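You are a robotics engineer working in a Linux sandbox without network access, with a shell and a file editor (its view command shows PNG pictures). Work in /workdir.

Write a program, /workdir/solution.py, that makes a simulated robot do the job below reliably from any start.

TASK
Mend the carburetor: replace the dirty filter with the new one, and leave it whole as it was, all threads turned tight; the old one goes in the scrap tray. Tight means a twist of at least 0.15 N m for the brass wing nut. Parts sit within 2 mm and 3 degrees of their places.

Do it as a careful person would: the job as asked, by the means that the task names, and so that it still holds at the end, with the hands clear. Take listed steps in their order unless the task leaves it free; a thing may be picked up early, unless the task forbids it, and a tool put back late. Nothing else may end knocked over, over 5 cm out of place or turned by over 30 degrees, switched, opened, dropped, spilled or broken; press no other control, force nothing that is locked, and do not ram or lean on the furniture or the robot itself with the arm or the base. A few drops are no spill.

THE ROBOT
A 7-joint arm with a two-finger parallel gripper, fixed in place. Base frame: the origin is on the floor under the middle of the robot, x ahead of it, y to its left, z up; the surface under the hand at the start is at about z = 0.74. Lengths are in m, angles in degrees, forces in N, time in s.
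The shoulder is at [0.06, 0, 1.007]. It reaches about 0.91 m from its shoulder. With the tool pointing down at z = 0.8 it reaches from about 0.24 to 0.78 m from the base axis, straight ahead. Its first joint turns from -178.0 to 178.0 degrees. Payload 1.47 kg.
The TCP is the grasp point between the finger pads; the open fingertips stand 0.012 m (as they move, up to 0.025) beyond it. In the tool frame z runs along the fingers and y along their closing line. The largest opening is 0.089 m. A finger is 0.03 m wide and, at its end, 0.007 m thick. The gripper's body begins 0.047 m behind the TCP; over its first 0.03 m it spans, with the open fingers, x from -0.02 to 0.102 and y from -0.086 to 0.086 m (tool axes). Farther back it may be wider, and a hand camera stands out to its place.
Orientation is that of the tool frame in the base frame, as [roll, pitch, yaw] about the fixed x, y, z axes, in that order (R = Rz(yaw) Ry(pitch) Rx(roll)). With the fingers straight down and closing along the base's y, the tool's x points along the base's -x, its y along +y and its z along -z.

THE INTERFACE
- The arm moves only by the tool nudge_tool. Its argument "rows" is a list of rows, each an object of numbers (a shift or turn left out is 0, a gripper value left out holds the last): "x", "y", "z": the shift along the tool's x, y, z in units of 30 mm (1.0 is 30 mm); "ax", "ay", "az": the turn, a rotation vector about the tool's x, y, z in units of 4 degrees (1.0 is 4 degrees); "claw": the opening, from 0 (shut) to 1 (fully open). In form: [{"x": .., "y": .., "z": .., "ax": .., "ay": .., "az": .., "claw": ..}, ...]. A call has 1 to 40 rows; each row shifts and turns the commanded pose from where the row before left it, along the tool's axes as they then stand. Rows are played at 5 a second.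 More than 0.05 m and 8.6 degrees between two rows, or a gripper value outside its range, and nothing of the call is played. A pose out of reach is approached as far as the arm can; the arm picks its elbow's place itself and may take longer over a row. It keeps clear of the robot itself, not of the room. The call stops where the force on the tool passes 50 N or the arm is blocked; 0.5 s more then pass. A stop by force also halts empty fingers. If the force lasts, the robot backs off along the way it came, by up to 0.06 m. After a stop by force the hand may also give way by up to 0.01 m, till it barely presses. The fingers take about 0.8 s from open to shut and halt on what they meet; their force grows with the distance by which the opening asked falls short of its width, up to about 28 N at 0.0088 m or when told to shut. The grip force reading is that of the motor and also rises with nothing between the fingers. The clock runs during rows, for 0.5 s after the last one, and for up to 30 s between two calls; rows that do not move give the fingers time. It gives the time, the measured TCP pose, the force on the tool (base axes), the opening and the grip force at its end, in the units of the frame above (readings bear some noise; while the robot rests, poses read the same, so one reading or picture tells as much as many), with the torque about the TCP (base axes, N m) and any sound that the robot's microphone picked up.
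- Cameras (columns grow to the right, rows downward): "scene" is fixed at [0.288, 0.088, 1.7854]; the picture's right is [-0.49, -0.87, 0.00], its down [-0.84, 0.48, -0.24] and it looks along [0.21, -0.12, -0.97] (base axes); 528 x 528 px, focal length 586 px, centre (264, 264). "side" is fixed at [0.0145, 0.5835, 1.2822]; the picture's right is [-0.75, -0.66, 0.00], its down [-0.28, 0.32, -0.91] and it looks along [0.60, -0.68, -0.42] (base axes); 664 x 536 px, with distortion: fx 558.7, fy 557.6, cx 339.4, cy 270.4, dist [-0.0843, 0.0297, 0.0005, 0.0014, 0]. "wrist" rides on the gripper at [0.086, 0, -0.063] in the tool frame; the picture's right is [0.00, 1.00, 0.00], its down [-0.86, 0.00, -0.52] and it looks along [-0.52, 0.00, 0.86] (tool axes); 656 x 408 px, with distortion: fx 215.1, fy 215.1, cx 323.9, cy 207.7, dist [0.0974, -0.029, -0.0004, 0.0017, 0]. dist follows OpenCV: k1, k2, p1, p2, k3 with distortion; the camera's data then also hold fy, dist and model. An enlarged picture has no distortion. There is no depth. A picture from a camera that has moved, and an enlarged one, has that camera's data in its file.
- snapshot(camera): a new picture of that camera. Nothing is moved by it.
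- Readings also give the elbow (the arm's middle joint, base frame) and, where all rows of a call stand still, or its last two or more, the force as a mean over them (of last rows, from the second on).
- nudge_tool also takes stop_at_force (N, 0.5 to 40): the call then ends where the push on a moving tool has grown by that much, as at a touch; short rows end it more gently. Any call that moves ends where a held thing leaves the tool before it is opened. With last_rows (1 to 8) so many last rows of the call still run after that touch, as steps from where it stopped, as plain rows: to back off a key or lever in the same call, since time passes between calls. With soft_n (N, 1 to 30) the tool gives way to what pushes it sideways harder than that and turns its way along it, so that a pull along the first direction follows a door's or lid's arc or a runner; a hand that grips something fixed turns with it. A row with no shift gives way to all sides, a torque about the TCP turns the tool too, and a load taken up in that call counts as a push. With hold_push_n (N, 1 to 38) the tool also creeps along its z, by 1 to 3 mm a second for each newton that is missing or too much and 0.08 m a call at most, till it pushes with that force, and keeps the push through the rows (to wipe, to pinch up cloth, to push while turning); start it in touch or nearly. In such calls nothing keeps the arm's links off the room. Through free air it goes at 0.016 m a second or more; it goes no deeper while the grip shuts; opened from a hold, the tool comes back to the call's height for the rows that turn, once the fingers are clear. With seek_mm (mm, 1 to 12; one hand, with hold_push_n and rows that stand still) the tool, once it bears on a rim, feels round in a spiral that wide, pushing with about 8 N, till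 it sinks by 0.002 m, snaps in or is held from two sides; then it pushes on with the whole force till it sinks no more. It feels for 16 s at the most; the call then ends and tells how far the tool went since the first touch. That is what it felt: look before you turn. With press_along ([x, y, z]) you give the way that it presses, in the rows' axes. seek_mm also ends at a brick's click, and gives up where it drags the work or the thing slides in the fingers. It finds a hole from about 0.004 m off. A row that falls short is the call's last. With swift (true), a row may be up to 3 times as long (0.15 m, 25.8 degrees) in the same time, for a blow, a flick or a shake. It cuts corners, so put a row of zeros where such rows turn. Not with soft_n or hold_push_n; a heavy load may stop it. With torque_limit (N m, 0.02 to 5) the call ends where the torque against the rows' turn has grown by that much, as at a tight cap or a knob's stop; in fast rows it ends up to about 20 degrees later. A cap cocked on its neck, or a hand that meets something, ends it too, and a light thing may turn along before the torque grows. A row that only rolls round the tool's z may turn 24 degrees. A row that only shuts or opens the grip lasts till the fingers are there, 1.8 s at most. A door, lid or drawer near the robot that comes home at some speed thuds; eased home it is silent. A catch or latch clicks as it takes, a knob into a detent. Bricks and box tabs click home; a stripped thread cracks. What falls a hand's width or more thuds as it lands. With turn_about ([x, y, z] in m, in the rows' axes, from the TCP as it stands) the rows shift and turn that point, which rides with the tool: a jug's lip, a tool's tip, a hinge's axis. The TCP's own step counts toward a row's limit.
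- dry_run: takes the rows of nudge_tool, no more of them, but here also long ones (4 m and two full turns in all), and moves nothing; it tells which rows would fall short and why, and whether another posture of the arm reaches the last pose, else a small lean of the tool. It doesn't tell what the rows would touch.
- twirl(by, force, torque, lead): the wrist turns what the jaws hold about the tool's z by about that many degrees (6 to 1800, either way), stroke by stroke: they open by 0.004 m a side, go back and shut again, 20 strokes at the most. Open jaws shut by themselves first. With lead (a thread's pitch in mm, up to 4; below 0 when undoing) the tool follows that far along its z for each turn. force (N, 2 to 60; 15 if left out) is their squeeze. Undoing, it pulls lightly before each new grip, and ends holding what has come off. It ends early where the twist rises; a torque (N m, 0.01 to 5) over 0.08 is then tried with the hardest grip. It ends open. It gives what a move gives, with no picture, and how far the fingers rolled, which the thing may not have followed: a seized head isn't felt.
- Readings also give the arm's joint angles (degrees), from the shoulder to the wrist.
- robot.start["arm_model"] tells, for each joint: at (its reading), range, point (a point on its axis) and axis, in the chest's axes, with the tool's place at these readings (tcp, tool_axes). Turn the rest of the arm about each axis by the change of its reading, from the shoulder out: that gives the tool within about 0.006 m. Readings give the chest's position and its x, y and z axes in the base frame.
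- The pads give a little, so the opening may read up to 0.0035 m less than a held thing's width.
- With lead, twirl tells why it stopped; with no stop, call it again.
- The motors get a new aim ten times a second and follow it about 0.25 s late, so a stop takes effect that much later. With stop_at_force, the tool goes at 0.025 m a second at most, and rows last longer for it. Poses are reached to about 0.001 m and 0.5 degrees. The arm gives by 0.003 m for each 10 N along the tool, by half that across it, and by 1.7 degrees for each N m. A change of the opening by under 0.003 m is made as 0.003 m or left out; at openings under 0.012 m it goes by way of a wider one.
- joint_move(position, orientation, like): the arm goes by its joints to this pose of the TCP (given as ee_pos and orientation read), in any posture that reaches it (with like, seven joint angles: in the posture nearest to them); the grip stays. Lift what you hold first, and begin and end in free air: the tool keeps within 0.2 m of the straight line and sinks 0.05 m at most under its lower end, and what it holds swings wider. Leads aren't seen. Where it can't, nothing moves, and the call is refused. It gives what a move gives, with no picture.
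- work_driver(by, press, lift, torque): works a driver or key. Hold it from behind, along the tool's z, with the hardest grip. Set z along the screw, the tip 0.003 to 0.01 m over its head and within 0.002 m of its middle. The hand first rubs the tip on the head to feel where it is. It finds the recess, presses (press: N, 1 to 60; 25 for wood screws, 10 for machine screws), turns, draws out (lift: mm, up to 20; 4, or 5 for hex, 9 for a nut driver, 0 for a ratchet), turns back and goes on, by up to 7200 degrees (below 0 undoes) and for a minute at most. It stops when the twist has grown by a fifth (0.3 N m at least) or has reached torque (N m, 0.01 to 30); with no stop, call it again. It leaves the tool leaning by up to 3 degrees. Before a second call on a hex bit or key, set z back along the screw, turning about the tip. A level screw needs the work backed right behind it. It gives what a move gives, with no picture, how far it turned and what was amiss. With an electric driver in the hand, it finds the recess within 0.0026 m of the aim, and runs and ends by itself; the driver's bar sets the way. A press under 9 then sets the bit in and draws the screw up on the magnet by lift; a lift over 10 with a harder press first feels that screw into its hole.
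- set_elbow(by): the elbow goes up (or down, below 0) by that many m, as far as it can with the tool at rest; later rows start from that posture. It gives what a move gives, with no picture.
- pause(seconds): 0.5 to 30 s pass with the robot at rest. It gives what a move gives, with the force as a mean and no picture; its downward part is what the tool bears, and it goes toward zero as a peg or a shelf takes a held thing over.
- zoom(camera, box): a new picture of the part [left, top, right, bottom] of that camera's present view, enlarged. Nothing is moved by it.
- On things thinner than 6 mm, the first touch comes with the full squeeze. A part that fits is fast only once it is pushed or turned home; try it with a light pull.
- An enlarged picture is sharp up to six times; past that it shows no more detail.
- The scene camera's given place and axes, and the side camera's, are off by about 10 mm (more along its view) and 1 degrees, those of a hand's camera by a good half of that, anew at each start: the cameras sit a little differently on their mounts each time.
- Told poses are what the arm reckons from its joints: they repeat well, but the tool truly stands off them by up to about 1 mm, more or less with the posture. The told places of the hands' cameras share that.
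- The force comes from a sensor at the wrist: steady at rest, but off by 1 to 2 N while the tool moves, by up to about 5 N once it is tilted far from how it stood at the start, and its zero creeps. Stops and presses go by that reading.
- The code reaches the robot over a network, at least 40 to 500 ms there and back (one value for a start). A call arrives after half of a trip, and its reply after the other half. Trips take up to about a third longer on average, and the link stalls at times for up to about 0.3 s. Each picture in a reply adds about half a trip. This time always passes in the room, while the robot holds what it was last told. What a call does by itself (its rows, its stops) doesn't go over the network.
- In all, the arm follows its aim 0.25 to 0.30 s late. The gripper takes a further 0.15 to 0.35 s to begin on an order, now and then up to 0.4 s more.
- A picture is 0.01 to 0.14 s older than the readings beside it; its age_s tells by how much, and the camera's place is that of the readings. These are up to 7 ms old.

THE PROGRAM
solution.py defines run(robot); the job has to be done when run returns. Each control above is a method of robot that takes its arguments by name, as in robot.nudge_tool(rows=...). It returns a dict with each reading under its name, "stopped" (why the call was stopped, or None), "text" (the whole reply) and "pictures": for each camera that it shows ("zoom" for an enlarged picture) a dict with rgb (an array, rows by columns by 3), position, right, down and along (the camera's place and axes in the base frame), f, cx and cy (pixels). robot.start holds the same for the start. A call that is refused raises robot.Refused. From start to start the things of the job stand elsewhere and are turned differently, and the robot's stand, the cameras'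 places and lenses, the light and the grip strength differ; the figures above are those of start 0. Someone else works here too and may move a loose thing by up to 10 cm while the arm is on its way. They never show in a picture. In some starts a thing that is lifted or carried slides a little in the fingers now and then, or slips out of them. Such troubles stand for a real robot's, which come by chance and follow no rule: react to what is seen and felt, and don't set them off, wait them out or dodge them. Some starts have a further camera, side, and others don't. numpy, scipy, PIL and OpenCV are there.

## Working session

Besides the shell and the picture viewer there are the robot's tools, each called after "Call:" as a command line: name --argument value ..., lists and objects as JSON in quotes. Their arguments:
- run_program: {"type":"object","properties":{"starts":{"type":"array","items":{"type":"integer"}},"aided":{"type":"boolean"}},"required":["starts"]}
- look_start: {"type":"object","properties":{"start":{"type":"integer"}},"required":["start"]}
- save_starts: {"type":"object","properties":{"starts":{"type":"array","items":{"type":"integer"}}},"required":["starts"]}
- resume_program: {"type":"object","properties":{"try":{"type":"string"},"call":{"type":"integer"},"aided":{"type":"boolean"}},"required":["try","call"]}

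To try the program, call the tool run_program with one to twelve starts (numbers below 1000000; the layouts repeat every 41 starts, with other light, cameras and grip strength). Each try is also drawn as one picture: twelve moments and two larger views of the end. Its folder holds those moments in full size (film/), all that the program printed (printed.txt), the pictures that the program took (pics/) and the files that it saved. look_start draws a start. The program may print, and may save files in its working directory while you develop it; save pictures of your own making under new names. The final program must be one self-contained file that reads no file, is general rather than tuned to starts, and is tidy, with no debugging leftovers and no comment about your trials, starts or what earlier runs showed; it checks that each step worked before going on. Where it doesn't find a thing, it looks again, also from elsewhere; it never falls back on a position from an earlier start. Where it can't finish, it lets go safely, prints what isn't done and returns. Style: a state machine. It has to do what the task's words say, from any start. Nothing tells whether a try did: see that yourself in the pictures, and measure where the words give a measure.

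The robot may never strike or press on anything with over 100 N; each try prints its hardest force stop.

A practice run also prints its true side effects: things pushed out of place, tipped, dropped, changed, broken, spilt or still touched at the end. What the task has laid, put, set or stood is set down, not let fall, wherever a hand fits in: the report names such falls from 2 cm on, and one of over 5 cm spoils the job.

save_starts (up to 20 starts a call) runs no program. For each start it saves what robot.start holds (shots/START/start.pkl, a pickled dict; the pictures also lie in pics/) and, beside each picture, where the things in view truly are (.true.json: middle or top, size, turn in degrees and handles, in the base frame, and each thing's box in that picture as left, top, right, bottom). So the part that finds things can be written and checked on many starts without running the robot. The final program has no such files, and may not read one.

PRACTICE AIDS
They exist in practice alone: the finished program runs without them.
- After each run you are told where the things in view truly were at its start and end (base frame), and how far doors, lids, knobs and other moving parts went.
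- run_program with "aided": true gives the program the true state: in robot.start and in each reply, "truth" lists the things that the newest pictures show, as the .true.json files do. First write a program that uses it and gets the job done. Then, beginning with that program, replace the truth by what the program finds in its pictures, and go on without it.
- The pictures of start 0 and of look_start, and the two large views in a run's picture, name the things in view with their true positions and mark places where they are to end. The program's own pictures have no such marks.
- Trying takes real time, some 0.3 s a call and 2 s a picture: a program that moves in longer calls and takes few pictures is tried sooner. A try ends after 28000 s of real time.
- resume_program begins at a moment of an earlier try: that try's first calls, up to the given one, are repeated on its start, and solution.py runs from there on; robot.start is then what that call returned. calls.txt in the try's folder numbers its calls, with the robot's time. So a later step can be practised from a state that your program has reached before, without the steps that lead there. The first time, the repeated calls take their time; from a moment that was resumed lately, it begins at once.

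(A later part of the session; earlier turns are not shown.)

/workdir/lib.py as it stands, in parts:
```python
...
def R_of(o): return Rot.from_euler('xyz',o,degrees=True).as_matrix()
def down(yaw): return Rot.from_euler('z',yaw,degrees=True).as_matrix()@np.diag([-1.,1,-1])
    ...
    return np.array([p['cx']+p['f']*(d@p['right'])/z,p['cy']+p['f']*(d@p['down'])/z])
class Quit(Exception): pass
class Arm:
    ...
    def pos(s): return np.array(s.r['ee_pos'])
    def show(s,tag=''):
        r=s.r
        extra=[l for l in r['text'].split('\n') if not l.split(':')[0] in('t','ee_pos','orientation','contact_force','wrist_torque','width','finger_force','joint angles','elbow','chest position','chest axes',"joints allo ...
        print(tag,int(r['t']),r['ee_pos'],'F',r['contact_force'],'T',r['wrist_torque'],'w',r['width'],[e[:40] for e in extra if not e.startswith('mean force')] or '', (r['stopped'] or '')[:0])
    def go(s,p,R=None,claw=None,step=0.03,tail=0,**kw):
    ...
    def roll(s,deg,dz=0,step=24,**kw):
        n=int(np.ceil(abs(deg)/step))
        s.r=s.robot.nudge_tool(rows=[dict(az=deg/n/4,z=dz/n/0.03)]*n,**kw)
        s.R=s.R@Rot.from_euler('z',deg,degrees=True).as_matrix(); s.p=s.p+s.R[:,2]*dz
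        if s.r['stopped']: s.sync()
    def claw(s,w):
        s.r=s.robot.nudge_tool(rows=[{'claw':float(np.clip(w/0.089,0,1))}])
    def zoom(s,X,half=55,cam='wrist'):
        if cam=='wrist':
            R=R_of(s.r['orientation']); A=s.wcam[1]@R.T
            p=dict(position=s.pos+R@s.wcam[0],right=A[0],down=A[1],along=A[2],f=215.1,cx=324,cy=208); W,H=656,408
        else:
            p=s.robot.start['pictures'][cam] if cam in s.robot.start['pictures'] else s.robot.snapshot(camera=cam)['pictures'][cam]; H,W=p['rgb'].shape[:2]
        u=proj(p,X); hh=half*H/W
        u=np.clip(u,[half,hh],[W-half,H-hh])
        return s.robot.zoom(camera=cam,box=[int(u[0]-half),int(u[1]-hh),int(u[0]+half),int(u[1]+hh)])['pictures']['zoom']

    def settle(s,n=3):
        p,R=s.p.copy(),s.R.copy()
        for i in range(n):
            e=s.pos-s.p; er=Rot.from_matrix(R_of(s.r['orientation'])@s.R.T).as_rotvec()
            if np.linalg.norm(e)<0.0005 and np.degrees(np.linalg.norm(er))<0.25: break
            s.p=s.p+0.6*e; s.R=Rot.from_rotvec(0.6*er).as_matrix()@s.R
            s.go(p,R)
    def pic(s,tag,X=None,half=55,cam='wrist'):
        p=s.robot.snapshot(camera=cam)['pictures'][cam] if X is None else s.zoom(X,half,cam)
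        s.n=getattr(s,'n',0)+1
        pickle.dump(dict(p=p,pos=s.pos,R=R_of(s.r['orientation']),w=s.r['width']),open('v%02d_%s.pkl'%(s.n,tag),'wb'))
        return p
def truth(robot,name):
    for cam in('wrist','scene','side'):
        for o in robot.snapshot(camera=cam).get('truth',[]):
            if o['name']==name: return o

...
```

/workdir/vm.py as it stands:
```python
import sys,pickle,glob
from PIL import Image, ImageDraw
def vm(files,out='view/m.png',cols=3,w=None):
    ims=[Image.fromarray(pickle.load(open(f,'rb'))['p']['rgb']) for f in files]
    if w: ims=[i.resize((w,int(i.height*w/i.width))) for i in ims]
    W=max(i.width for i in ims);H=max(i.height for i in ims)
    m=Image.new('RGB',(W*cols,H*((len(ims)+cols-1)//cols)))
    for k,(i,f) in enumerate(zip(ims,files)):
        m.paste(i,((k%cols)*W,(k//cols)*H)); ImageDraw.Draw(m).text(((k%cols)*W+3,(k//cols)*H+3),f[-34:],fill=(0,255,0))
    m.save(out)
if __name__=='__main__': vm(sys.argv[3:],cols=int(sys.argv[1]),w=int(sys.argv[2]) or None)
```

Call:
resume_program --try "runs/009_start4" --call 149 --aided true

```text
start 4: the program ran to its end; ended at 373 s after 92 calls; force stops 0; side effects: none; picture: runs/011_start4/film.png
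truly, at the start (base frame, m): new filter middle [0.527, 0.329, 0.762], turned -38.0 degrees; air cleaner cover middle [0.64, 0.12, 0.886], turned -90.0 degrees; brass wing nut middle [0.64, 0.12, 0.905], turned -90.0 degrees; dirty filter middle [0.64, 0.12, 0.858], turned -90.0 degrees; scrap tray top [0.64, -0.14, 0.744], turned -90.0 degrees
truly, at the end (base frame, m): new filter middle [0.64, 0.121, 0.858], turned -39.0 degrees; air cleaner cover middle [0.64, 0.121, 0.886], turned -88.0 degrees; brass wing nut middle [0.64, 0.12, 0.905], turned 29.0 degrees; dirty filter middle [0.641, -0.139, 0.766], turned -92.0 degrees; scrap tray top [0.64, -0.14, 0.744], turned -90.0 degrees; leaflet middle [0.9, 0.152, 0.873], turned -83.0 degrees; scrap tray middle [0.64, -0.14, 0.755], turned -90.0 degrees
0.6394, 0.1199, 0.9263] F [-0.3, -0.5, -1.5] T [0.04, 0.09, -0.01] w 0.0421 ['stopped in row 9: the force on the tool '] 
{'name': 'air cleaner cover', 'centre': [0.641, 0.121, 0.898], 'size': [0.15, 0.15, 0.02], 'yaw': -88.0, 'tilt': 0, 'foot_top_z': [0.887, 0.908]}
{'name': 'brass wing nut', 'centre': [0.441, -0.07, 0.749], 'size': [0.034, 0.013, 0.017], 'yaw': -13.0, 'tilt': 0, 'foot_top_z': [0.74, 0.757]}
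grip nut 241 [0.4403, -0.0694, 0.7653] F [0.7, -0.1, 0.1] T [0.02, 0.1, 0.01] w 0.0127  
nut on 252 [0.6398, 0.1198, 0.9264] F [0.6, -1.3, 1.0] T [-0.01, 0.1, 0.0] w 0.0125 ['stopped in row 14: the force on the tool'] 
{'name': 'brass wing nut', 'centre': [0.64, 0.12, 0.911], 'size': [0.034, 0.013, 0.017], 'yaw': 75.0, 'tilt': 0, 'foot_top_z': [0.902, 0.919]}
press 254 [0.6398, 0.1198, 0.9264] F [-1.0, -2.8, 2.7] T [0.0, 0.11, 0.0] w 0.0125  
roll 257 [0.6396, 0.1192, 0.9262] F [-1.3, -2.3, 2.6] T [0.01, 0.08, 0.02] w 0.0125  
{'name': 'brass wing nut', 'centre': [0.64, 0.12, 0.91], 'size': [0.034, 0.013, 0.017], 'yaw': -105.0, 'tilt': 0, 'foot_top_z': [0.902, 0.919]}
roll 0 266 [0.6395, 0.1187, 0.9249] F [0.6, -3.4, 0.5] T [-0.06, 0.06, 0.03] w 0.0125  
roll 1 276 [0.6395, 0.1192, 0.9247] F [-0.4, -1.7, 0.1] T [-0.1, 0.12, 0.02] w 0.0127  
roll 2 285 [0.6395, 0.1187, 0.9245] F [-0.7, -3.3, 0.0] T [-0.11, 0.08, 0.02] w 0.0127  
roll 3 294 [0.6397, 0.1184, 0.9246] F [1.7, -3.1, 0.2] T [-0.14, 0.1, 0.03] w 0.0127  
roll 4 303 [0.6396, 0.1187, 0.925] F [2.1, -2.6, 0.0] T [-0.08, 0.08, 0.02] w 0.0127  
roll 5 312 [0.6398, 0.1192, 0.9248] F [-0.1, -2.2, 0.1] T [-0.07, 0.11, 0.03] w 0.0127  
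roll 6 321 [0.6398, 0.119, 0.9249] F [0.4, -2.4, -0.1] T [-0.04, 0.04, 0.03] w 0.0127  
roll 7 330 [0.6396, 0.1186, 0.9248] F [1.5, -2.4, -0.1] T [-0.13, 0.11, 0.03] w 0.0127  
roll 8 339 [0.6398, 0.1186, 0.9251] F [0.6, -2.8, 0.2] T [-0.16, 0.02, 0.03] w 0.0127  
roll 9 348 [0.6396, 0.119, 0.9245] F [-0.2, -2.4, -0.1] T [-0.13, 0.1, 0.03] w 0.0127  
roll 10 357 [0.6398, 0.1185, 0.9248] F [2.1, -2.8, -0.2] T [-0.11, 0.09, 0.02] w 0.0127  
roll 11 365 [0.6398, 0.1196, 0.9253] F [0.6, -0.4, 0.1] T [-0.08, 0.03, -0.09] w 0.0125 ['stopped in row 7: the torque grew by the'] 
stopped in row 7: the torque grew by the amount asked; the commanded pose is now the measured one
{'name': 'brass wing nut', 'centre': [0.64, 0.12, 0.905], 'size': [0.034, 0.013, 0.017], 'yaw': 34.0, 'tilt': 0, 'foot_top_z': [0.896, 0.913]}
0.1 0.0125; 0.21 0.0127; 0.25 0.0127; 0.28 0.0127; 0.35 0.0127;
```

View /workdir/view/m2.png

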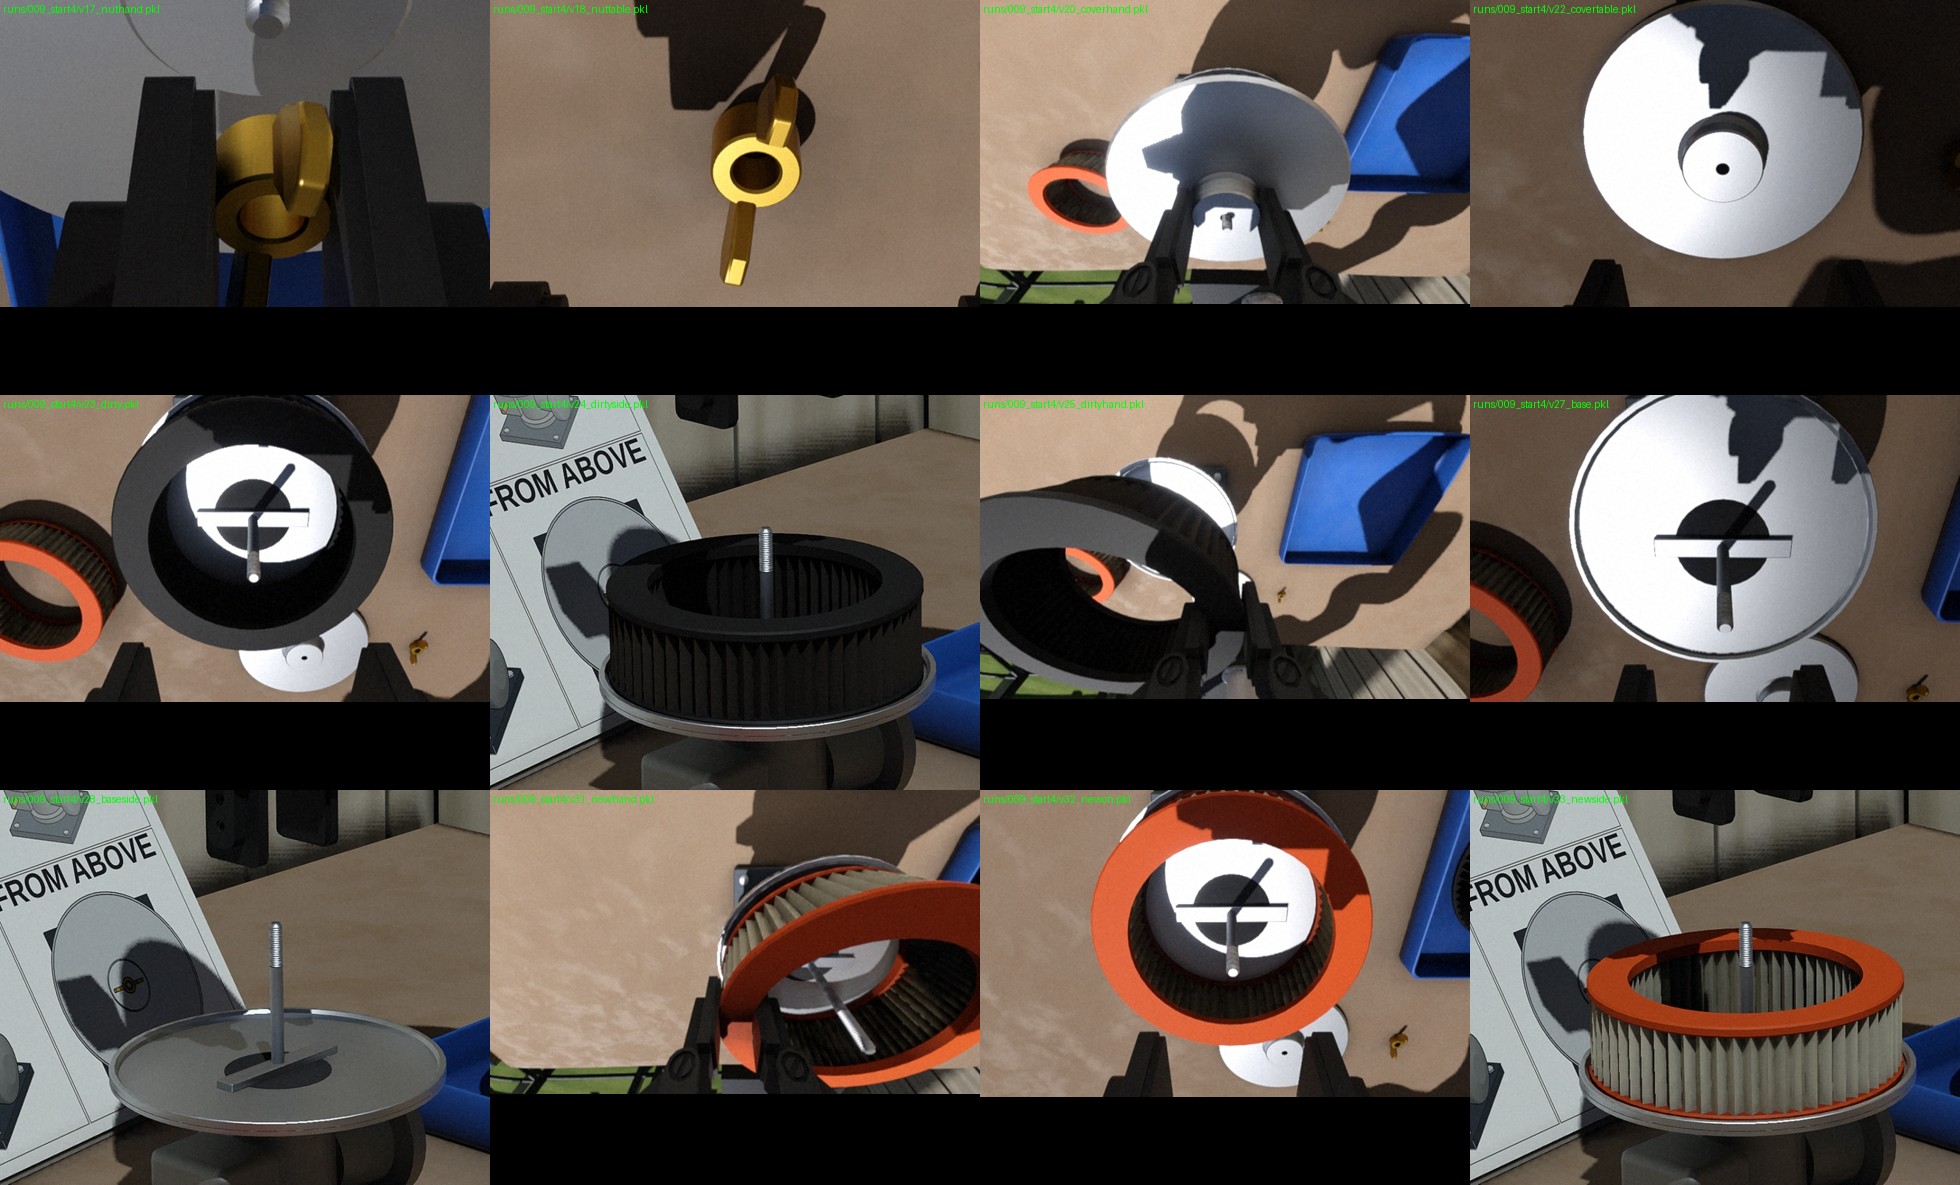

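```bash
cd /workdir; python3 - <<'E'
s=open('lib.py').read()
s=s.replace("""        pickle.dump(dict(p=p,pos""","""        pickle.dump(dict(truth=s.truth,p=p,pos""")
s=s.replace("""        p=s.robot.snapshot(camera=cam)['pictures'][cam] if X is None else s.zoom(X,half,cam)
""","""        if X is None: q=s.robot.snapshot(camera=cam); p=q['pictures'][cam]; s.truth=q.get('truth')
        else: p=s.zoom(X,half,cam)
""")
s=s.replace("""        return s.robot.zoom(camera=cam,box=[int(u[0]-half),int(u[1]-hh),int(u[0]+half),int(u[1]+hh)])['pictures']['zoom']""","""        q=s.robot.zoom(camera=cam,box=[int(u[0]-half),int(u[1]-hh),int(u[0]+half),int(u[1]+hh)]); s.truth=q.get('truth')
        return q['pictures']['zoom']""")
s=s.replace("def show(s,tag=''):\n        r=s.r","def show(s,tag=''):\n        r=s.r").replace("        print(tag,int","        log(tag,int")
s=s.replace("class Quit","LOG=open('log.txt','w')\ndef log(*a): print(*a,file=LOG,flush=True)\nclass Quit")
s=s.replace("for cam in('wrist','scene','side'):","for cam in('wrist','side','scene'):")
open('lib.py','w').write(s)
E
cat > exp.py <<'E'
NUT,COV,OLD,NEW='brass wing nut','air cleaner cover','dirty filter','new filter'
def main(robot):
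    a=Arm(robot); Z=np.array([0,0,1.])
    T={o['name']:o for o in robot.start['truth']}
    c=np.array(T[COV]['centre'][:2]+[0]); ny=T[NUT]['yaw']+90
    def tr(name):
        for o in a.truth or []:
            if o['name']==name: return o
        return truth(robot,name)
    def rel(name,tag):
        o=tr(name); R=R_of(a.r['orientation']); d=R.T@(np.array(o['centre'])-a.pos)
        log('REL',tag,np.round(d*1000,1),'yaw',round((o['yaw']-a.r['orientation'][2])%180),'tilt',o['tilt'],'w',a.r['width']); return np.array(o['centre'])-a.pos
    def xy(name):
        o=tr(name); log('AT',name,o['centre'],o['yaw'],o['tilt']); return np.array(o['centre'][:2]+[0])
    def carry(name,pts):
        for p,R in pts:
            try: a.go(p,R)
            except Quit:
                a.r=robot.pause(seconds=1); a.truth=None; log('DROP',name,a.pos,tr(name)); print('drop',name); raise
    a.r=robot.joint_move(position=[0.45,0,1.12],orientation=[180,0,0],like=[0,0,0,90,0,90,0]); a.p=np.array([0.45,0,1.12]); a.R=down(180); a.show('home'); log(a.r['joint angles'])
    a.pic('survey'); a.pic('scene',cam='scene')
    a.go(c+Z*1.0,down(135+ny),claw=1); a.settle()
    for y in (135,225,315):
        if y>135: a.roll(-90)
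        a.pic('cal',c+Z*0.885,170)
    a.go(c+Z*0.95)
    for y in (270,180,90):
        a.roll(45 if y==270 else 90)
        a.pic('cal',c+Z*0.885,220); a.pic('calnut',c+Z*0.9,55)
    a.claw(0.05)
    a.go(c+Z*0.9225,step=0.01); a.settle()
    a.claw(0); a.show('grip')
    tq=[]
    for k in range(8): a.roll(-4); tq.append(a.r['wrist_torque'][2])
    log('break',tq)
    a.roll(-148,-0.0005)
    for i in range(20):
        p=a.p.copy()
        if i>9:
            a.go(p+Z*0.004,step=0.001,stop_at_force=4)
            if not a.r['stopped']: break
            a.go(p)
        a.claw(0.05)
        a.roll(180)
        a.claw(0)
        a.roll(-180,-0.0005)
    a.go(a.p+Z*0.02,step=0.005); a.show('up %d'%i)
    a.pic('nuthand',a.pos-Z*0.018,55); rel(NUT,'nut0')
    Rn=Rot.from_euler('z',ny,degrees=True).as_matrix()
    ns=c+Rn@[-0.17,-0.17,0]
    try:
        carry(NUT,[(ns+Z*0.95,down(180)),(ns+Z*0.78,None)]); a.pic('nuthand',a.pos-Z*0.018,55); rel(NUT,'nut1')
        a.go(ns+Z*0.755,step=0.002,stop_at_force=2); a.show('nut down')
    except Quit:
        a.go(a.p*[1,1,0]+Z*0.96,down(180),claw=0.5); a.truth=None; ns=xy(NUT); a.go(ns+Z*0.96); a.pic('nutdropfar',ns+Z*0.75,55); a.go(ns+Z*0.93)
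    a.claw(0.04); a.go(ns+Z*max(0.81,a.p[2])); a.pic('nuttable',ns+Z*0.75,55); xy(NUT)
    a.go(ns+Z*0.96); a.go(c+Z*0.96,down(180),claw=0.06/0.089)
    a.pic('stud',c+Z*0.9,55)
    a.go(c+Z*(0.8855+0.0239),step=0.01); a.settle(); a.claw(0); a.show('cover grip')
    a.go(a.p+Z*0.04,step=0.004,stop_at_force=15); a.show('cover up')
    a.pic('coverhand',a.pos-Z*0.025,240); rel(COV,'cov0')
    cs=c+Rn@[-0.2,-0.04,0]
    carry(COV,[(a.p+Z*0.02,None),(cs+Z*0.97,None),(cs+Z*0.79,None)]); a.pic('coverhand',a.pos-Z*0.025,240); rel(COV,'cov1')
    a.go(cs+Z*0.76,step=0.002,stop_at_force=3); a.show('cover down')
    a.claw(0.06); a.go(cs+Z*0.86); a.pic('covertable',cs+Z*0.745,170); xy(COV)
    a.go(cs+Z*0.98); a.go(c+Z*0.98); a.pic('dirty',c+Z*0.88,170)
    g=c+[0,-0.06,0]
    a.go(g+Z*0.93,claw=0.042/0.089); a.go(g+Z*0.88,step=0.005,stop_at_force=6); a.claw(0); a.show('grip dirty')
    a.go(g+Z*0.96,step=0.005,stop_at_force=20); a.show('dirty up'); a.pic('dirtyhand'); rel(OLD,'old0')
    t=c+Rn@[0,-0.26,0]+[0,-0.06,0]
    carry(OLD,[(t+Z*0.96,None),(t+Z*0.825,None)]); a.pic('dirtyhand'); rel(OLD,'old1'); a.go(t+Z*0.76,step=0.002,stop_at_force=3); a.show('dirty down')
    a.claw(0.036); a.go(t+Z*0.96); a.pic('tray'); xy(OLD)
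    f=xy(NEW)
    a.go(f+Z*0.96); a.pic('newtable',f+Z*0.785,150); f=xy(NEW)
    g=f+[0,0.06,0]
    a.go(g+Z*0.96);a.go(g+Z*0.85,claw=0.045/0.089); a.pic('newtable');f=xy(NEW); g=f+[0,0.06,0]; a.go(g+Z*0.85); a.go(g+Z*0.785,step=0.005,stop_at_force=6); a.claw(0); a.show('grip new')
    carry(NEW,[(g+Z*0.96,None)]); a.pic('newhand'); rel(NEW,'new0')
    g=c+[0,0.06,0]
    carry(NEW,[(g+Z*0.96,None),(g+Z*0.905,None)]); a.settle(); a.pic('newhand'); d=rel(NEW,'new1'); g=c-d*[1,1,0]; a.go(g+Z*0.905); a.go(g+Z*0.87,step=0.002,stop_at_force=4); a.show('new down')
    a.claw(0.04); a.go(g+Z*0.98); a.go(c+Z*0.98); a.pic('newon',c+Z*0.88,170); xy(NEW)
    a.go(cs+Z*0.98,claw=0.06/0.089); a.pic('covertable',cs+Z*0.745,170); cs=xy(COV); a.go(cs+Z*0.98); a.go(cs+Z*0.80); a.go(cs+Z*0.7735,step=0.01); a.claw(0); a.show('grip cover')
    carry(COV,[(cs+Z*0.96,None),(c+Z*0.96,None),(c+Z*0.945,None)]); a.settle(); a.pic('coverhand',a.pos-Z*0.025,240); d=rel(COV,'cov2'); g=c-d*[1,1,0]; a.go(g+Z*0.945)
    a.go(g+Z*0.90,step=0.002,stop_at_force=4); a.show('cover down')
    a.claw(0.06); a.go(c+Z*0.96); a.pic('stud',c+Z*0.9,55); a.pic('coveron',c+Z*0.885,200); xy(COV)
    a.go(ns+Z*0.96); a.pic('nutfar',ns+Z*0.75,110); ns=xy(NUT); o=tr(NUT)
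    if o['tilt']>5: return
    y=(o['yaw']+90)%180+90
    a.go(ns+Z*0.96,down(y),claw=0.03/0.089); a.go(ns+Z*0.80); a.pic('nuttable',ns+Z*0.75,55); a.go(ns+Z*0.7665,step=0.01); a.claw(0); a.show('grip nut'); a.pic('nuthand',a.pos-Z*0.018,55); rel(NUT,'nut2')
    carry(NUT,[(ns+Z*0.95,None),(c+Z*0.95,down(270+ny)),(c+Z*0.94,None)]); a.settle(); a.pic('nuthand',a.pos-Z*0.022,55); d=rel(NUT,'nut3')
    g=c-d*[1,1,0]; a.go(g+Z*0.94); a.go(g+Z*0.92,step=0.001,stop_at_force=3); a.show('nut on'); a.pic('nuton',a.pos-Z*0.022,55); xy(NUT)
E
cat lib.py exp.py > solution.py
```

```text
(no output)
```

Call:
run_program --starts '[1,2,3,5,6,7,8,9]' --aided true

```text
start 1: the program ran to its end; ended at 260 s after 160 calls; force stops 0; side effects: none; picture: runs/012_start1/film.png
truly, at the start (base frame, m): new filter middle [0.616, 0.291, 0.762], turned -171.0 degrees; air cleaner cover middle [0.69, 0.07, 0.886], turned -90.0 degrees; brass wing nut middle [0.69, 0.07, 0.905], turned -90.0 degrees; dirty filter middle [0.69, 0.07, 0.858], turned -90.0 degrees; scrap tray top [0.69, -0.19, 0.744], turned -90.0 degrees
truly, at the end (base frame, m): new filter middle [0.691, 0.07, 0.858], turned -170.0 degrees; air cleaner cover middle [0.492, 0.03, 0.75], turned -90.0 degrees; brass wing nut middle [0.52, -0.101, 0.749], turned -14.0 degrees; dirty filter middle [0.689, -0.19, 0.766], turned -86.0 degrees; scrap tray top [0.69, -0.19, 0.744], turned -90.0 degrees; scrap tray middle [0.69, -0.19, 0.755], turned -90.0 degrees
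drop air cleaner cover
QUIT stopped in row 6: the held thing left the tool; the commanded pose is now the measured one

start 2: the program ran to its end; ended at 267 s after 187 calls; force stops 0; side effects: air nut is still touched; picture: runs/012_start2/film.png
truly, at the start (base frame, m): new filter middle [0.583, 0.233, 0.762], turned 81.0 degrees; air cleaner cover middle [0.59, 0.07, 0.886], turned -90.0 degrees; brass wing nut middle [0.59, 0.07, 0.905], turned -90.0 degrees; dirty filter middle [0.59, 0.07, 0.858], turned -90.0 degrees; scrap tray top [0.59, -0.19, 0.744], turned -90.0 degrees
truly, at the end (base frame, m): new filter middle [0.591, 0.071, 0.858], turned 81.0 degrees; air cleaner cover middle [0.591, 0.07, 0.886], turned -90.0 degrees; brass wing nut middle [0.59, 0.07, 0.911], turned 103.0 degrees; dirty filter middle [0.591, -0.189, 0.766], turned -90.0 degrees; scrap tray top [0.59, -0.19, 0.744], turned -90.0 degrees; scrap tray middle [0.59, -0.19, 0.755], turned -90.0 degrees; leaflet middle [0.893, -0.02, 0.873], turned -87.0 degrees

start 3: the program ran to its end; ended at 279 s after 182 calls; force stops 0; side effects: air nut is still touched; picture: runs/012_start3/film.png
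truly, at the start (base frame, m): new filter middle [0.538, 0.332, 0.762], turned 53.0 degrees; air cleaner cover middle [0.59, 0.07, 0.886], turned -90.0 degrees; brass wing nut middle [0.59, 0.07, 0.905], turned -90.0 degrees; dirty filter middle [0.59, 0.07, 0.858], turned -90.0 degrees; scrap tray top [0.59, -0.19, 0.744], turned -90.0 degrees
truly, at the end (base frame, m): new filter middle [0.591, 0.07, 0.858], turned 49.0 degrees; air cleaner cover middle [0.59, 0.07, 0.886], turned -97.0 degrees; brass wing nut middle [0.59, 0.07, 0.911], turned 85.0 degrees; dirty filter middle [0.59, -0.19, 0.766], turned -92.0 degrees; scrap tray top [0.59, -0.19, 0.744], turned -90.0 degrees; leaflet middle [0.876, 0.141, 0.873], turned -100.0 degrees; scrap tray middle [0.59, -0.19, 0.755], turned -90.0 degrees

start 5: the program ran to its end; ended at 271 s after 184 calls; force stops 0; side effects: air nut is still touched; picture: runs/012_start5/film.png
truly, at the start (base frame, m): new filter middle [0.59, -0.044, 0.762], turned 34.0 degrees; air cleaner cover middle [0.573, -0.332, 0.886], turned -135.0 degrees; brass wing nut middle [0.573, -0.332, 0.905], turned -135.0 degrees; dirty filter middle [0.573, -0.332, 0.858], turned -135.0 degrees; scrap tray top [0.389, -0.516, 0.744], turned -135.0 degrees; scrap tray middle [0.389, -0.516, 0.755], turned -135.0 degrees
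truly, at the end (base frame, m): new filter middle [0.573, -0.332, 0.858], turned 34.0 degrees; air cleaner cover middle [0.573, -0.332, 0.886], turned -135.0 degrees; brass wing nut middle [0.573, -0.332, 0.911], turned 49.0 degrees; dirty filter middle [0.39, -0.514, 0.766], turned -136.0 degrees; scrap tray top [0.389, -0.516, 0.744], turned -135.0 degrees; leaflet middle [0.759, -0.456, 0.873], turned -135.0 degrees; scrap tray middle [0.389, -0.516, 0.755], turned -135.0 degrees

start 6: the program ran to its end; ended at 278 s after 190 calls; force stops 0; side effects: air nut is still touched; picture: runs/012_start6/film.png
truly, at the start (base frame, m): new filter middle [0.552, 0.275, 0.762], turned 93.0 degrees; air cleaner cover middle [0.64, 0.07, 0.886], turned -90.0 degrees; brass wing nut middle [0.64, 0.07, 0.905], turned -90.0 degrees; dirty filter middle [0.64, 0.07, 0.858], turned -90.0 degrees; scrap tray top [0.64, -0.19, 0.744], turned -90.0 degrees
truly, at the end (base frame, m): new filter middle [0.64, 0.069, 0.858], turned 100.0 degrees; air cleaner cover middle [0.64, 0.07, 0.886], turned -86.0 degrees; brass wing nut middle [0.64, 0.07, 0.911], turned 90.0 degrees; dirty filter middle [0.639, -0.192, 0.766], turned -90.0 degrees; scrap tray top [0.64, -0.19, 0.744], turned -90.0 degrees; leaflet middle [0.903, 0.017, 0.873], turned -97.0 degrees; scrap tray middle [0.64, -0.19, 0.755], turned -90.0 degrees

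start 7: the program ran to its end; ended at 250 s after 149 calls; force stops 1, the hardest at 60 N; side effects: none; picture: runs/012_start7/film.png
truly, at the start (base frame, m): new filter middle [0.611, 0.394, 0.762], turned 71.0 degrees; air cleaner cover middle [0.59, 0.12, 0.886], turned -90.0 degrees; brass wing nut middle [0.59, 0.12, 0.905], turned -90.0 degrees; dirty filter middle [0.59, 0.12, 0.858], turned -90.0 degrees; scrap tray top [0.59, -0.14, 0.744], turned -90.0 degrees; scrap tray middle [0.59, -0.14, 0.755], turned -90.0 degrees
truly, at the end (base frame, m): new filter middle [0.611, 0.373, 0.762], turned 71.0 degrees; air cleaner cover middle [0.39, 0.08, 0.75], turned -90.0 degrees; brass wing nut middle [0.472, 0.022, 0.746], turned -26.0 degrees; dirty filter middle [0.59, -0.141, 0.766], turned -90.0 degrees; scrap tray top [0.59, -0.14, 0.744], turned -90.0 degrees; leaflet middle [0.825, 0.035, 0.873], turned -83.0 degrees; scrap tray middle [0.59, -0.14, 0.755], turned -90.0 degrees
drop brass wing nut
QUIT stopped in row 5: the force on the tool passed its limit at 60 N (the readings are from after the stop); the commanded pose is now the measured one

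start 8: the program ran to its end; ended at 270 s after 187 calls; force stops 0; side effects: air nut is still touched; picture: runs/012_start8/film.png
truly, at the start (base frame, m): new filter middle [0.467, 0.234, 0.762], turned -108.0 degrees; air cleaner cover middle [0.64, 0.12, 0.886], turned -90.0 degrees; brass wing nut middle [0.64, 0.12, 0.905], turned -90.0 degrees; dirty filter middle [0.64, 0.12, 0.858], turned -90.0 degrees; scrap tray top [0.64, -0.14, 0.744], turned -90.0 degrees
truly, at the end (base frame, m): new filter middle [0.64, 0.119, 0.858], turned -109.0 degrees; air cleaner cover middle [0.64, 0.12, 0.886], turned -90.0 degrees; brass wing nut middle [0.64, 0.12, 0.911], turned 90.0 degrees; dirty filter middle [0.639, -0.14, 0.766], turned -90.0 degrees; scrap tray top [0.64, -0.14, 0.744], turned -90.0 degrees; leaflet middle [0.888, 0.103, 0.873], turned -78.0 degrees; scrap tray middle [0.64, -0.14, 0.755], turned -90.0 degrees

start 9: the program ran to its end; ended at 161 s after 106 calls; force stops 0; side effects: none; picture: runs/012_start9/film.png
truly, at the start (base frame, m): new filter middle [0.515, 0.302, 0.762], turned -12.0 degrees; air cleaner cover middle [0.59, 0.02, 0.886], turned -90.0 degrees; brass wing nut middle [0.59, 0.02, 0.905], turned -90.0 degrees; dirty filter middle [0.59, 0.02, 0.858], turned -90.0 degrees; scrap tray top [0.59, -0.24, 0.744], turned -90.0 degrees
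truly, at the end (base frame, m): new filter middle [0.515, 0.302, 0.762], turned -12.0 degrees; air cleaner cover middle [0.59, 0.02, 0.886], turned -90.0 degrees; brass wing nut middle [0.42, -0.15, 0.749], turned -15.0 degrees; dirty filter middle [0.59, 0.02, 0.858], turned -90.0 degrees; scrap tray top [0.59, -0.24, 0.744], turned -90.0 degrees; leaflet middle [0.848, 0.069, 0.873], turned -95.0 degrees; scrap tray middle [0.59, -0.24, 0.755], turned -90.0 degrees
QUIT stopped in row 11: the held thing left the tool; the commanded pose is now the measured one
```

```bash
cd /workdir; for d in runs/012_*; do echo $d; grep -E "^(REL|DROP|break|up |!!|cover down|new down|nut on)" $d/log.txt | cut -c1-190 | sed -E 's/ F \[.*//; s/REL //; s/ +/ /g' | tr '\n' ';'; echo; done
```

```text
runs/012_start1
break [-0.04, -0.05, -0.06, -0.08, -0.2, -0.16, -0.17, -0.11];up 12 143 [0.6897, 0.0696, 0.9536];nut0 [-0.6 0.3 17.6] yaw 166 tilt 0 w 0.0124;nut1 [-1.3 -0.2 17.1] yaw 166 tilt 0 w 0.0124;cov0 [ 0.2 0.2 23.5] yaw 90 tilt 0 w 0.0421;cov1 [-0.9 0.1 23.7] yaw 90 tilt 0 w 0.0421;cover down 179 [0.4894, 0.0311, 0.774];old0 [ 0.5 -59.7 22.9] yaw 90 tilt 0 w 0.02;old1 [ 0.5 -59.8 27.6] yaw 94 tilt 0 w 0.02;new0 [-1.3 60.3 22.4] yaw 9 tilt 0 w 0.0189;new1 [-1.4 59.8 22.8] yaw 10 tilt 0 w 0.0189;new down 241 [0.6918, 0.13, 0.8802];!! 257 [0.4899, 0.0307, 0.9172];DROP air cleaner cover [0.4897 0.0306 0.9173] {'name': 'air cleaner cover', 'centre': [0.492, 0.03, 0.75], 'size': [0.15, 0.15, 0.02], 'yaw': -90.0, 'tilt': 0, 'foot_top_z': [0.74, 0.76]};
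runs/012_start2
break [-0.06, -0.06, -0.07, -0.12, -0.19, -0.17, -0.15, -0.12];up 12 131 [0.5899, 0.0697, 0.9538];nut0 [ 1.3 0.1 18.8] yaw 168 tilt 0 w 0.0127;nut1 [ 0.4 -1.3 18.3] yaw 168 tilt 0 w 0.0127;cov0 [ 0.4 -0.6 24. ] yaw 90 tilt 0 w 0.042;cov1 [ 0.3 -0.9 24. ] yaw 90 tilt 0 w 0.042;cover down 163 [0.3893, 0.03, 0.7737];old0 [ -0.5 -61.1 22.6] yaw 90 tilt 0 w 0.02;old1 [ 0.2 -60.7 23.2] yaw 90 tilt 0 w 0.02;new0 [ 1.2 59.7 20.4] yaw 81 tilt 0 w 0.0189;new1 [ 0.4 59.4 21. ] yaw 81 tilt 0 w 0.0189;new down 216 [0.59, 0.1298, 0.8781];cov2 [ 0. -0.7 23. ] yaw 90 tilt 0 w 0.042;cover down 240 [0.59, 0.0694, 0.9086];nut2 [-0.3 -1.3 16.4] yaw 0 tilt 0 w 0.0127;nut3 [-0.1 0.2 16.7] yaw 0 tilt 0 w 0.0127;nut on 267 [0.5898, 0.0704, 0.9276];
runs/012_start3
break [-0.05, -0.05, -0.06, -0.11, -0.2, -0.19, -0.14, -0.12];up 12 141 [0.5897, 0.0697, 0.9534];nut0 [ 1.3 0.3 17.4] yaw 167 tilt 0 w 0.0129;nut1 [ 1.8 0. 18.2] yaw 167 tilt 0 w 0.0129;cov0 [-0.4 -0.1 23.1] yaw 90 tilt 0 w 0.0419;cov1 [-0.2 -0. 30. ] yaw 87 tilt 0 w 0.0419;cover down 171 [0.3894, 0.0301, 0.78];old0 [ 0.5 -60.4 26.1] yaw 90 tilt 0 w 0.0201;old1 [ 0.4 -60.1 29.6] yaw 88 tilt 0 w 0.0201;new0 [ 1. 59.4 22.4] yaw 49 tilt 0 w 0.0188;new1 [ 1.1 59.7 22.8] yaw 49 tilt 0 w 0.0188;new down 228 [0.5891, 0.1292, 0.8805];cov2 [ 0.1 -0.1 24.7] yaw 83 tilt 0 w 0.0416;cover down 253 [0.5899, 0.0699, 0.9104];nut2 [ 0.5 -0.5 17.4] yaw 180 tilt 0 w 0.0129;nut3 [ 0.2 0.5 18.2] yaw 0 tilt 0 w 0.0129;nut on 278 [0.5894, 0.0693, 0.9284];
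runs/012_start5
break [-0.05, -0.05, -0.08, -0.08, -0.19, -0.2, -0.13, -0.12];up 12 134 [0.5734, -0.3316, 0.9531];nut0 [ 0.9 -0.1 17.1] yaw 167 tilt 0 w 0.0129;nut1 [ 0.5 -0.5 17.6] yaw 167 tilt 0 w 0.0129;cov0 [ 0. -0.3 23.6] yaw 45 tilt 0 w 0.0422;cov1 [-0.2 -0.3 23.8] yaw 45 tilt 0 w 0.0422;cover down 164 [0.4041, -0.2183, 0.7739];old0 [ 0.2 -60.7 22.6] yaw 44 tilt 0 w 0.0184;old1 [ 0.2 -60.7 23.2] yaw 44 tilt 0 w 0.0184;new0 [ 0.6 59.8 22.2] yaw 35 tilt 0 w 0.0197;new1 [-0.3 59.9 23. ] yaw 35 tilt 0 w 0.0197;new down 221 [0.5733, -0.2718, 0.8807];cov2 [ 0. 0. 23.8] yaw 45 tilt 0 w 0.0422;cover down 245 [0.5733, -0.3323, 0.91];nut2 [-0.2 0.3 17.4] yaw 0 tilt 0 w 0.0129;nut3 [-0.2 -0.1 18.3] yaw 0 tilt 0 w 0.0129;nut on 270 [0.5731, -0.3321, 0.9286];
runs/012_start6
break [-0.08, -0.08, -0.09, -0.12, -0.2, -0.19, -0.17, -0.14];up 12 140 [0.6394, 0.0706, 0.9538];nut0 [-4.6 0.6 18.8] yaw 168 tilt 0 w 0.0128;nut1 [-3.3 1.9 18.8] yaw 168 tilt 0 w 0.0128;cov0 [-0.1 1.9 23.8] yaw 90 tilt 0 w 0.0419;cov1 [-0.2 1.6 28.1] yaw 94 tilt 0 w 0.0416;cover down 171 [0.4401, 0.0305, 0.7777];old0 [ 0.2 -58. 23.3] yaw 90 tilt 0 w 0.02;old1 [ -0.8 -58. 23.5] yaw 90 tilt 0 w 0.02;new0 [ 0.8 61.4 21.4] yaw 95 tilt 0 w 0.0196;new1 [-0.9 61.8 28.4] yaw 99 tilt 0 w 0.0187;new down 225 [0.641, 0.1318, 0.8878];cov2 [ 1. 2.1 24.4] yaw 94 tilt 0 w 0.0416;cover down 253 [0.6388, 0.0722, 0.91];nut2 [ 0.6 1.5 16.8] yaw 180 tilt 0 w 0.0128;nut3 [-2.3 0.2 17.3] yaw 0 tilt 0 w 0.0128;nut on 277 [0.6396, 0.0721, 0.9278];
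runs/012_start7
break [-0.07, -0.07, -0.09, -0.12, -0.17, -0.17, -0.14, -0.12];up 12 154 [0.5897, 0.1197, 0.9537];nut0 [-0.6 0.3 18.7] yaw 166 tilt 0 w 0.0128;!! 157 [0.4452, -0.0239, 0.9516];DROP brass wing nut [ 0.4452 -0.0239 0.9516] {'name': 'brass wing nut', 'centre': [0.472, 0.022, 0.746], 'size': [0.034, 0.013, 0.017], 'yaw': -26.0, 'tilt': 90, 'foot_top_z': [0.736, 0.757;cov0 [-0.2 -0.1 23.8] yaw 90 tilt 0 w 0.042;cov1 [-0.5 0.4 23. ] yaw 90 tilt 0 w 0.042;cover down 189 [0.3897, 0.0804, 0.7738];old0 [ 0.2 -59.6 23.4] yaw 90 tilt 0 w 0.02;old1 [ -0.6 -60.3 22.6] yaw 90 tilt 0 w 0.02;new0 [ 1.2 49.6 197. ] yaw 71 tilt 0 w 0.0;new1 [ 19.9 -195.5 142.5] yaw 71 tilt 0 w 0.0;!! 249 [0.5844, 0.1361, 0.9057];
runs/012_start8
break [-0.06, -0.06, -0.1, -0.14, -0.18, -0.19, -0.16, -0.11];up 12 137 [0.6397, 0.1203, 0.9532];nut0 [ 0.7 -0.7 17.2] yaw 166 tilt 0 w 0.0125;nut1 [-0.7 -0.6 18.1] yaw 166 tilt 0 w 0.0125;cov0 [ 0.4 -0.2 23.5] yaw 90 tilt 0 w 0.0421;cov1 [-0.1 -0.4 23.4] yaw 90 tilt 0 w 0.0421;cover down 168 [0.4399, 0.0807, 0.7735];old0 [ 0.1 -59.7 23. ] yaw 90 tilt 0 w 0.02;old1 [ -0. -60.4 22.6] yaw 90 tilt 0 w 0.02;new0 [-0.6 60. 21.7] yaw 71 tilt 0 w 0.0187;new1 [-1.6 59.9 23. ] yaw 71 tilt 0 w 0.0187;new down 222 [0.6422, 0.1804, 0.8801];cov2 [ 1.1 -0.2 23.8] yaw 90 tilt 0 w 0.0421;cover down 245 [0.6388, 0.12, 0.9094];nut2 [ 1. 0.3 17.4] yaw 180 tilt 0 w 0.0127;nut3 [ 1.1 -0.2 18.3] yaw 180 tilt 0 w 0.0127;nut on 269 [0.6401, 0.1189, 0.9288];
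runs/012_start9
break [-0.06, -0.07, -0.08, -0.12, -0.18, -0.18, -0.12, -0.12];up 12 137 [0.5902, 0.0203, 0.9527];nut0 [-0.3 -0.2 17.7] yaw 165 tilt 0 w 0.0124;nut1 [-0.2 0.2 17.7] yaw 165 tilt 0 w 0.0124;!! 161 [0.5908, 0.0198, 0.9494];
```

```bash
cd /workdir; grep -E "new|!!" runs/012_start7/log.txt | cut -c1-150; tail -3 runs/012_start9/log.txt | cut -c1-170; head -2 runs/012_start7/log.txt| cut -c1-150; grep -h "AT new" runs/012_*/log.txt | cut -c15-40 | tr '\n' ' '; d=runs/012_start7; python3 vm.py 4 490 $d/*survey* $d/*nutdropfar* $d/*nuttable* $d/*newtable* runs/012_start5/*survey* runs/012_start3/*coverhand*
```

```text
!! 157 [0.4452, -0.0239, 0.9516] F [-0.3, 0.4, 0.1] T [-0.07, -0.03, -0.01] w 0.0 ['heard: thud', 'stopped in row 11: the held thing left t'] 
AT new filter [0.611, 0.394, 0.762] 71.0 0
AT new filter [0.611, 0.394, 0.762] 71.0 0
AT new filter [0.611, 0.394, 0.762] 71.0 0
grip new 237 [0.6095, 0.4233, 0.8092] F [-0.3, 0.2, 2.7] T [0.07, 0.0, 0.0] w 0.0  
REL new0 [  1.2  49.6 197. ] yaw 71 tilt 0 w 0.0
REL new1 [  19.9 -195.5  142.5] yaw 71 tilt 0 w 0.0
!! 249 [0.5844, 0.1361, 0.9057] F [1.5, 4.1, -1.3] T [0.08, 0.01, 0.04] w 0.0 ['stops so far: 1, the hardest at 60 N', 'stopped in row 5: the force on
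AT brass wing nut [0.42, -0.15, 0.749] -15.0 0
cover grip 158 [0.5898, 0.02, 0.9099] F [0.0, 0.3, -0.4] T [-0.16, 0.01, -0.03] w 0.0421  
!! 161 [0.5908, 0.0198, 0.9494] F [0.3, -0.1, -0.2] T [0.01, 0.02, -0.01] w 0.0216 ['stopped in row 11: the held thing left t'] 
home 3 [0.4503, -0.0, 1.1202] F [0.2, 0.1, -0.2] T [-0.02, 0.03, -0.01] w 0.0888  
[-0.9, -15.9, 0.8, 108.2, 0.0, 88.0, -0.3]
[0.616, 0.291, 0.762] -171 [0.616, 0.291, 0.762] -171 [0.616, 0.291, 0.762] -171 [0.691, 0.07, 0.858] -170. [0.583, 0.233, 0.762] 81.0 [0.583, 0.233, 0.762] 81.0 [0.583, 0.233, 0.762] 81.0 [0.591, 0.071, 0.858] 81.0 [0.538, 0.332, 0.762] 53.0 [0.538, 0.332, 0.762] 53.0 [0.565, 0.371, 0.762] 53.0 [0.591, 0.07, 0.858] 49.0  [0.59, -0.044, 0.762] 34.0 [0.59, -0.044, 0.762] 34.0 [0.59, -0.044, 0.762] 34.0 [0.573, -0.332, 0.858] 34. [0.552, 0.275, 0.762] 93.0 [0.552, 0.275, 0.762] 93.0 [0.552, 0.275, 0.762] 93.0 [0.64, 0.069, 0.858] 100.0 [0.611, 0.394, 0.762] 71.0 [0.611, 0.394, 0.762] 71.0 [0.611, 0.394, 0.762] 71.0 [0.467, 0.234, 0.762] -108 [0.467, 0.234, 0.762] -108 [0.467, 0.234, 0.762] -108 [0.64, 0.119, 0.858] -109. 
```

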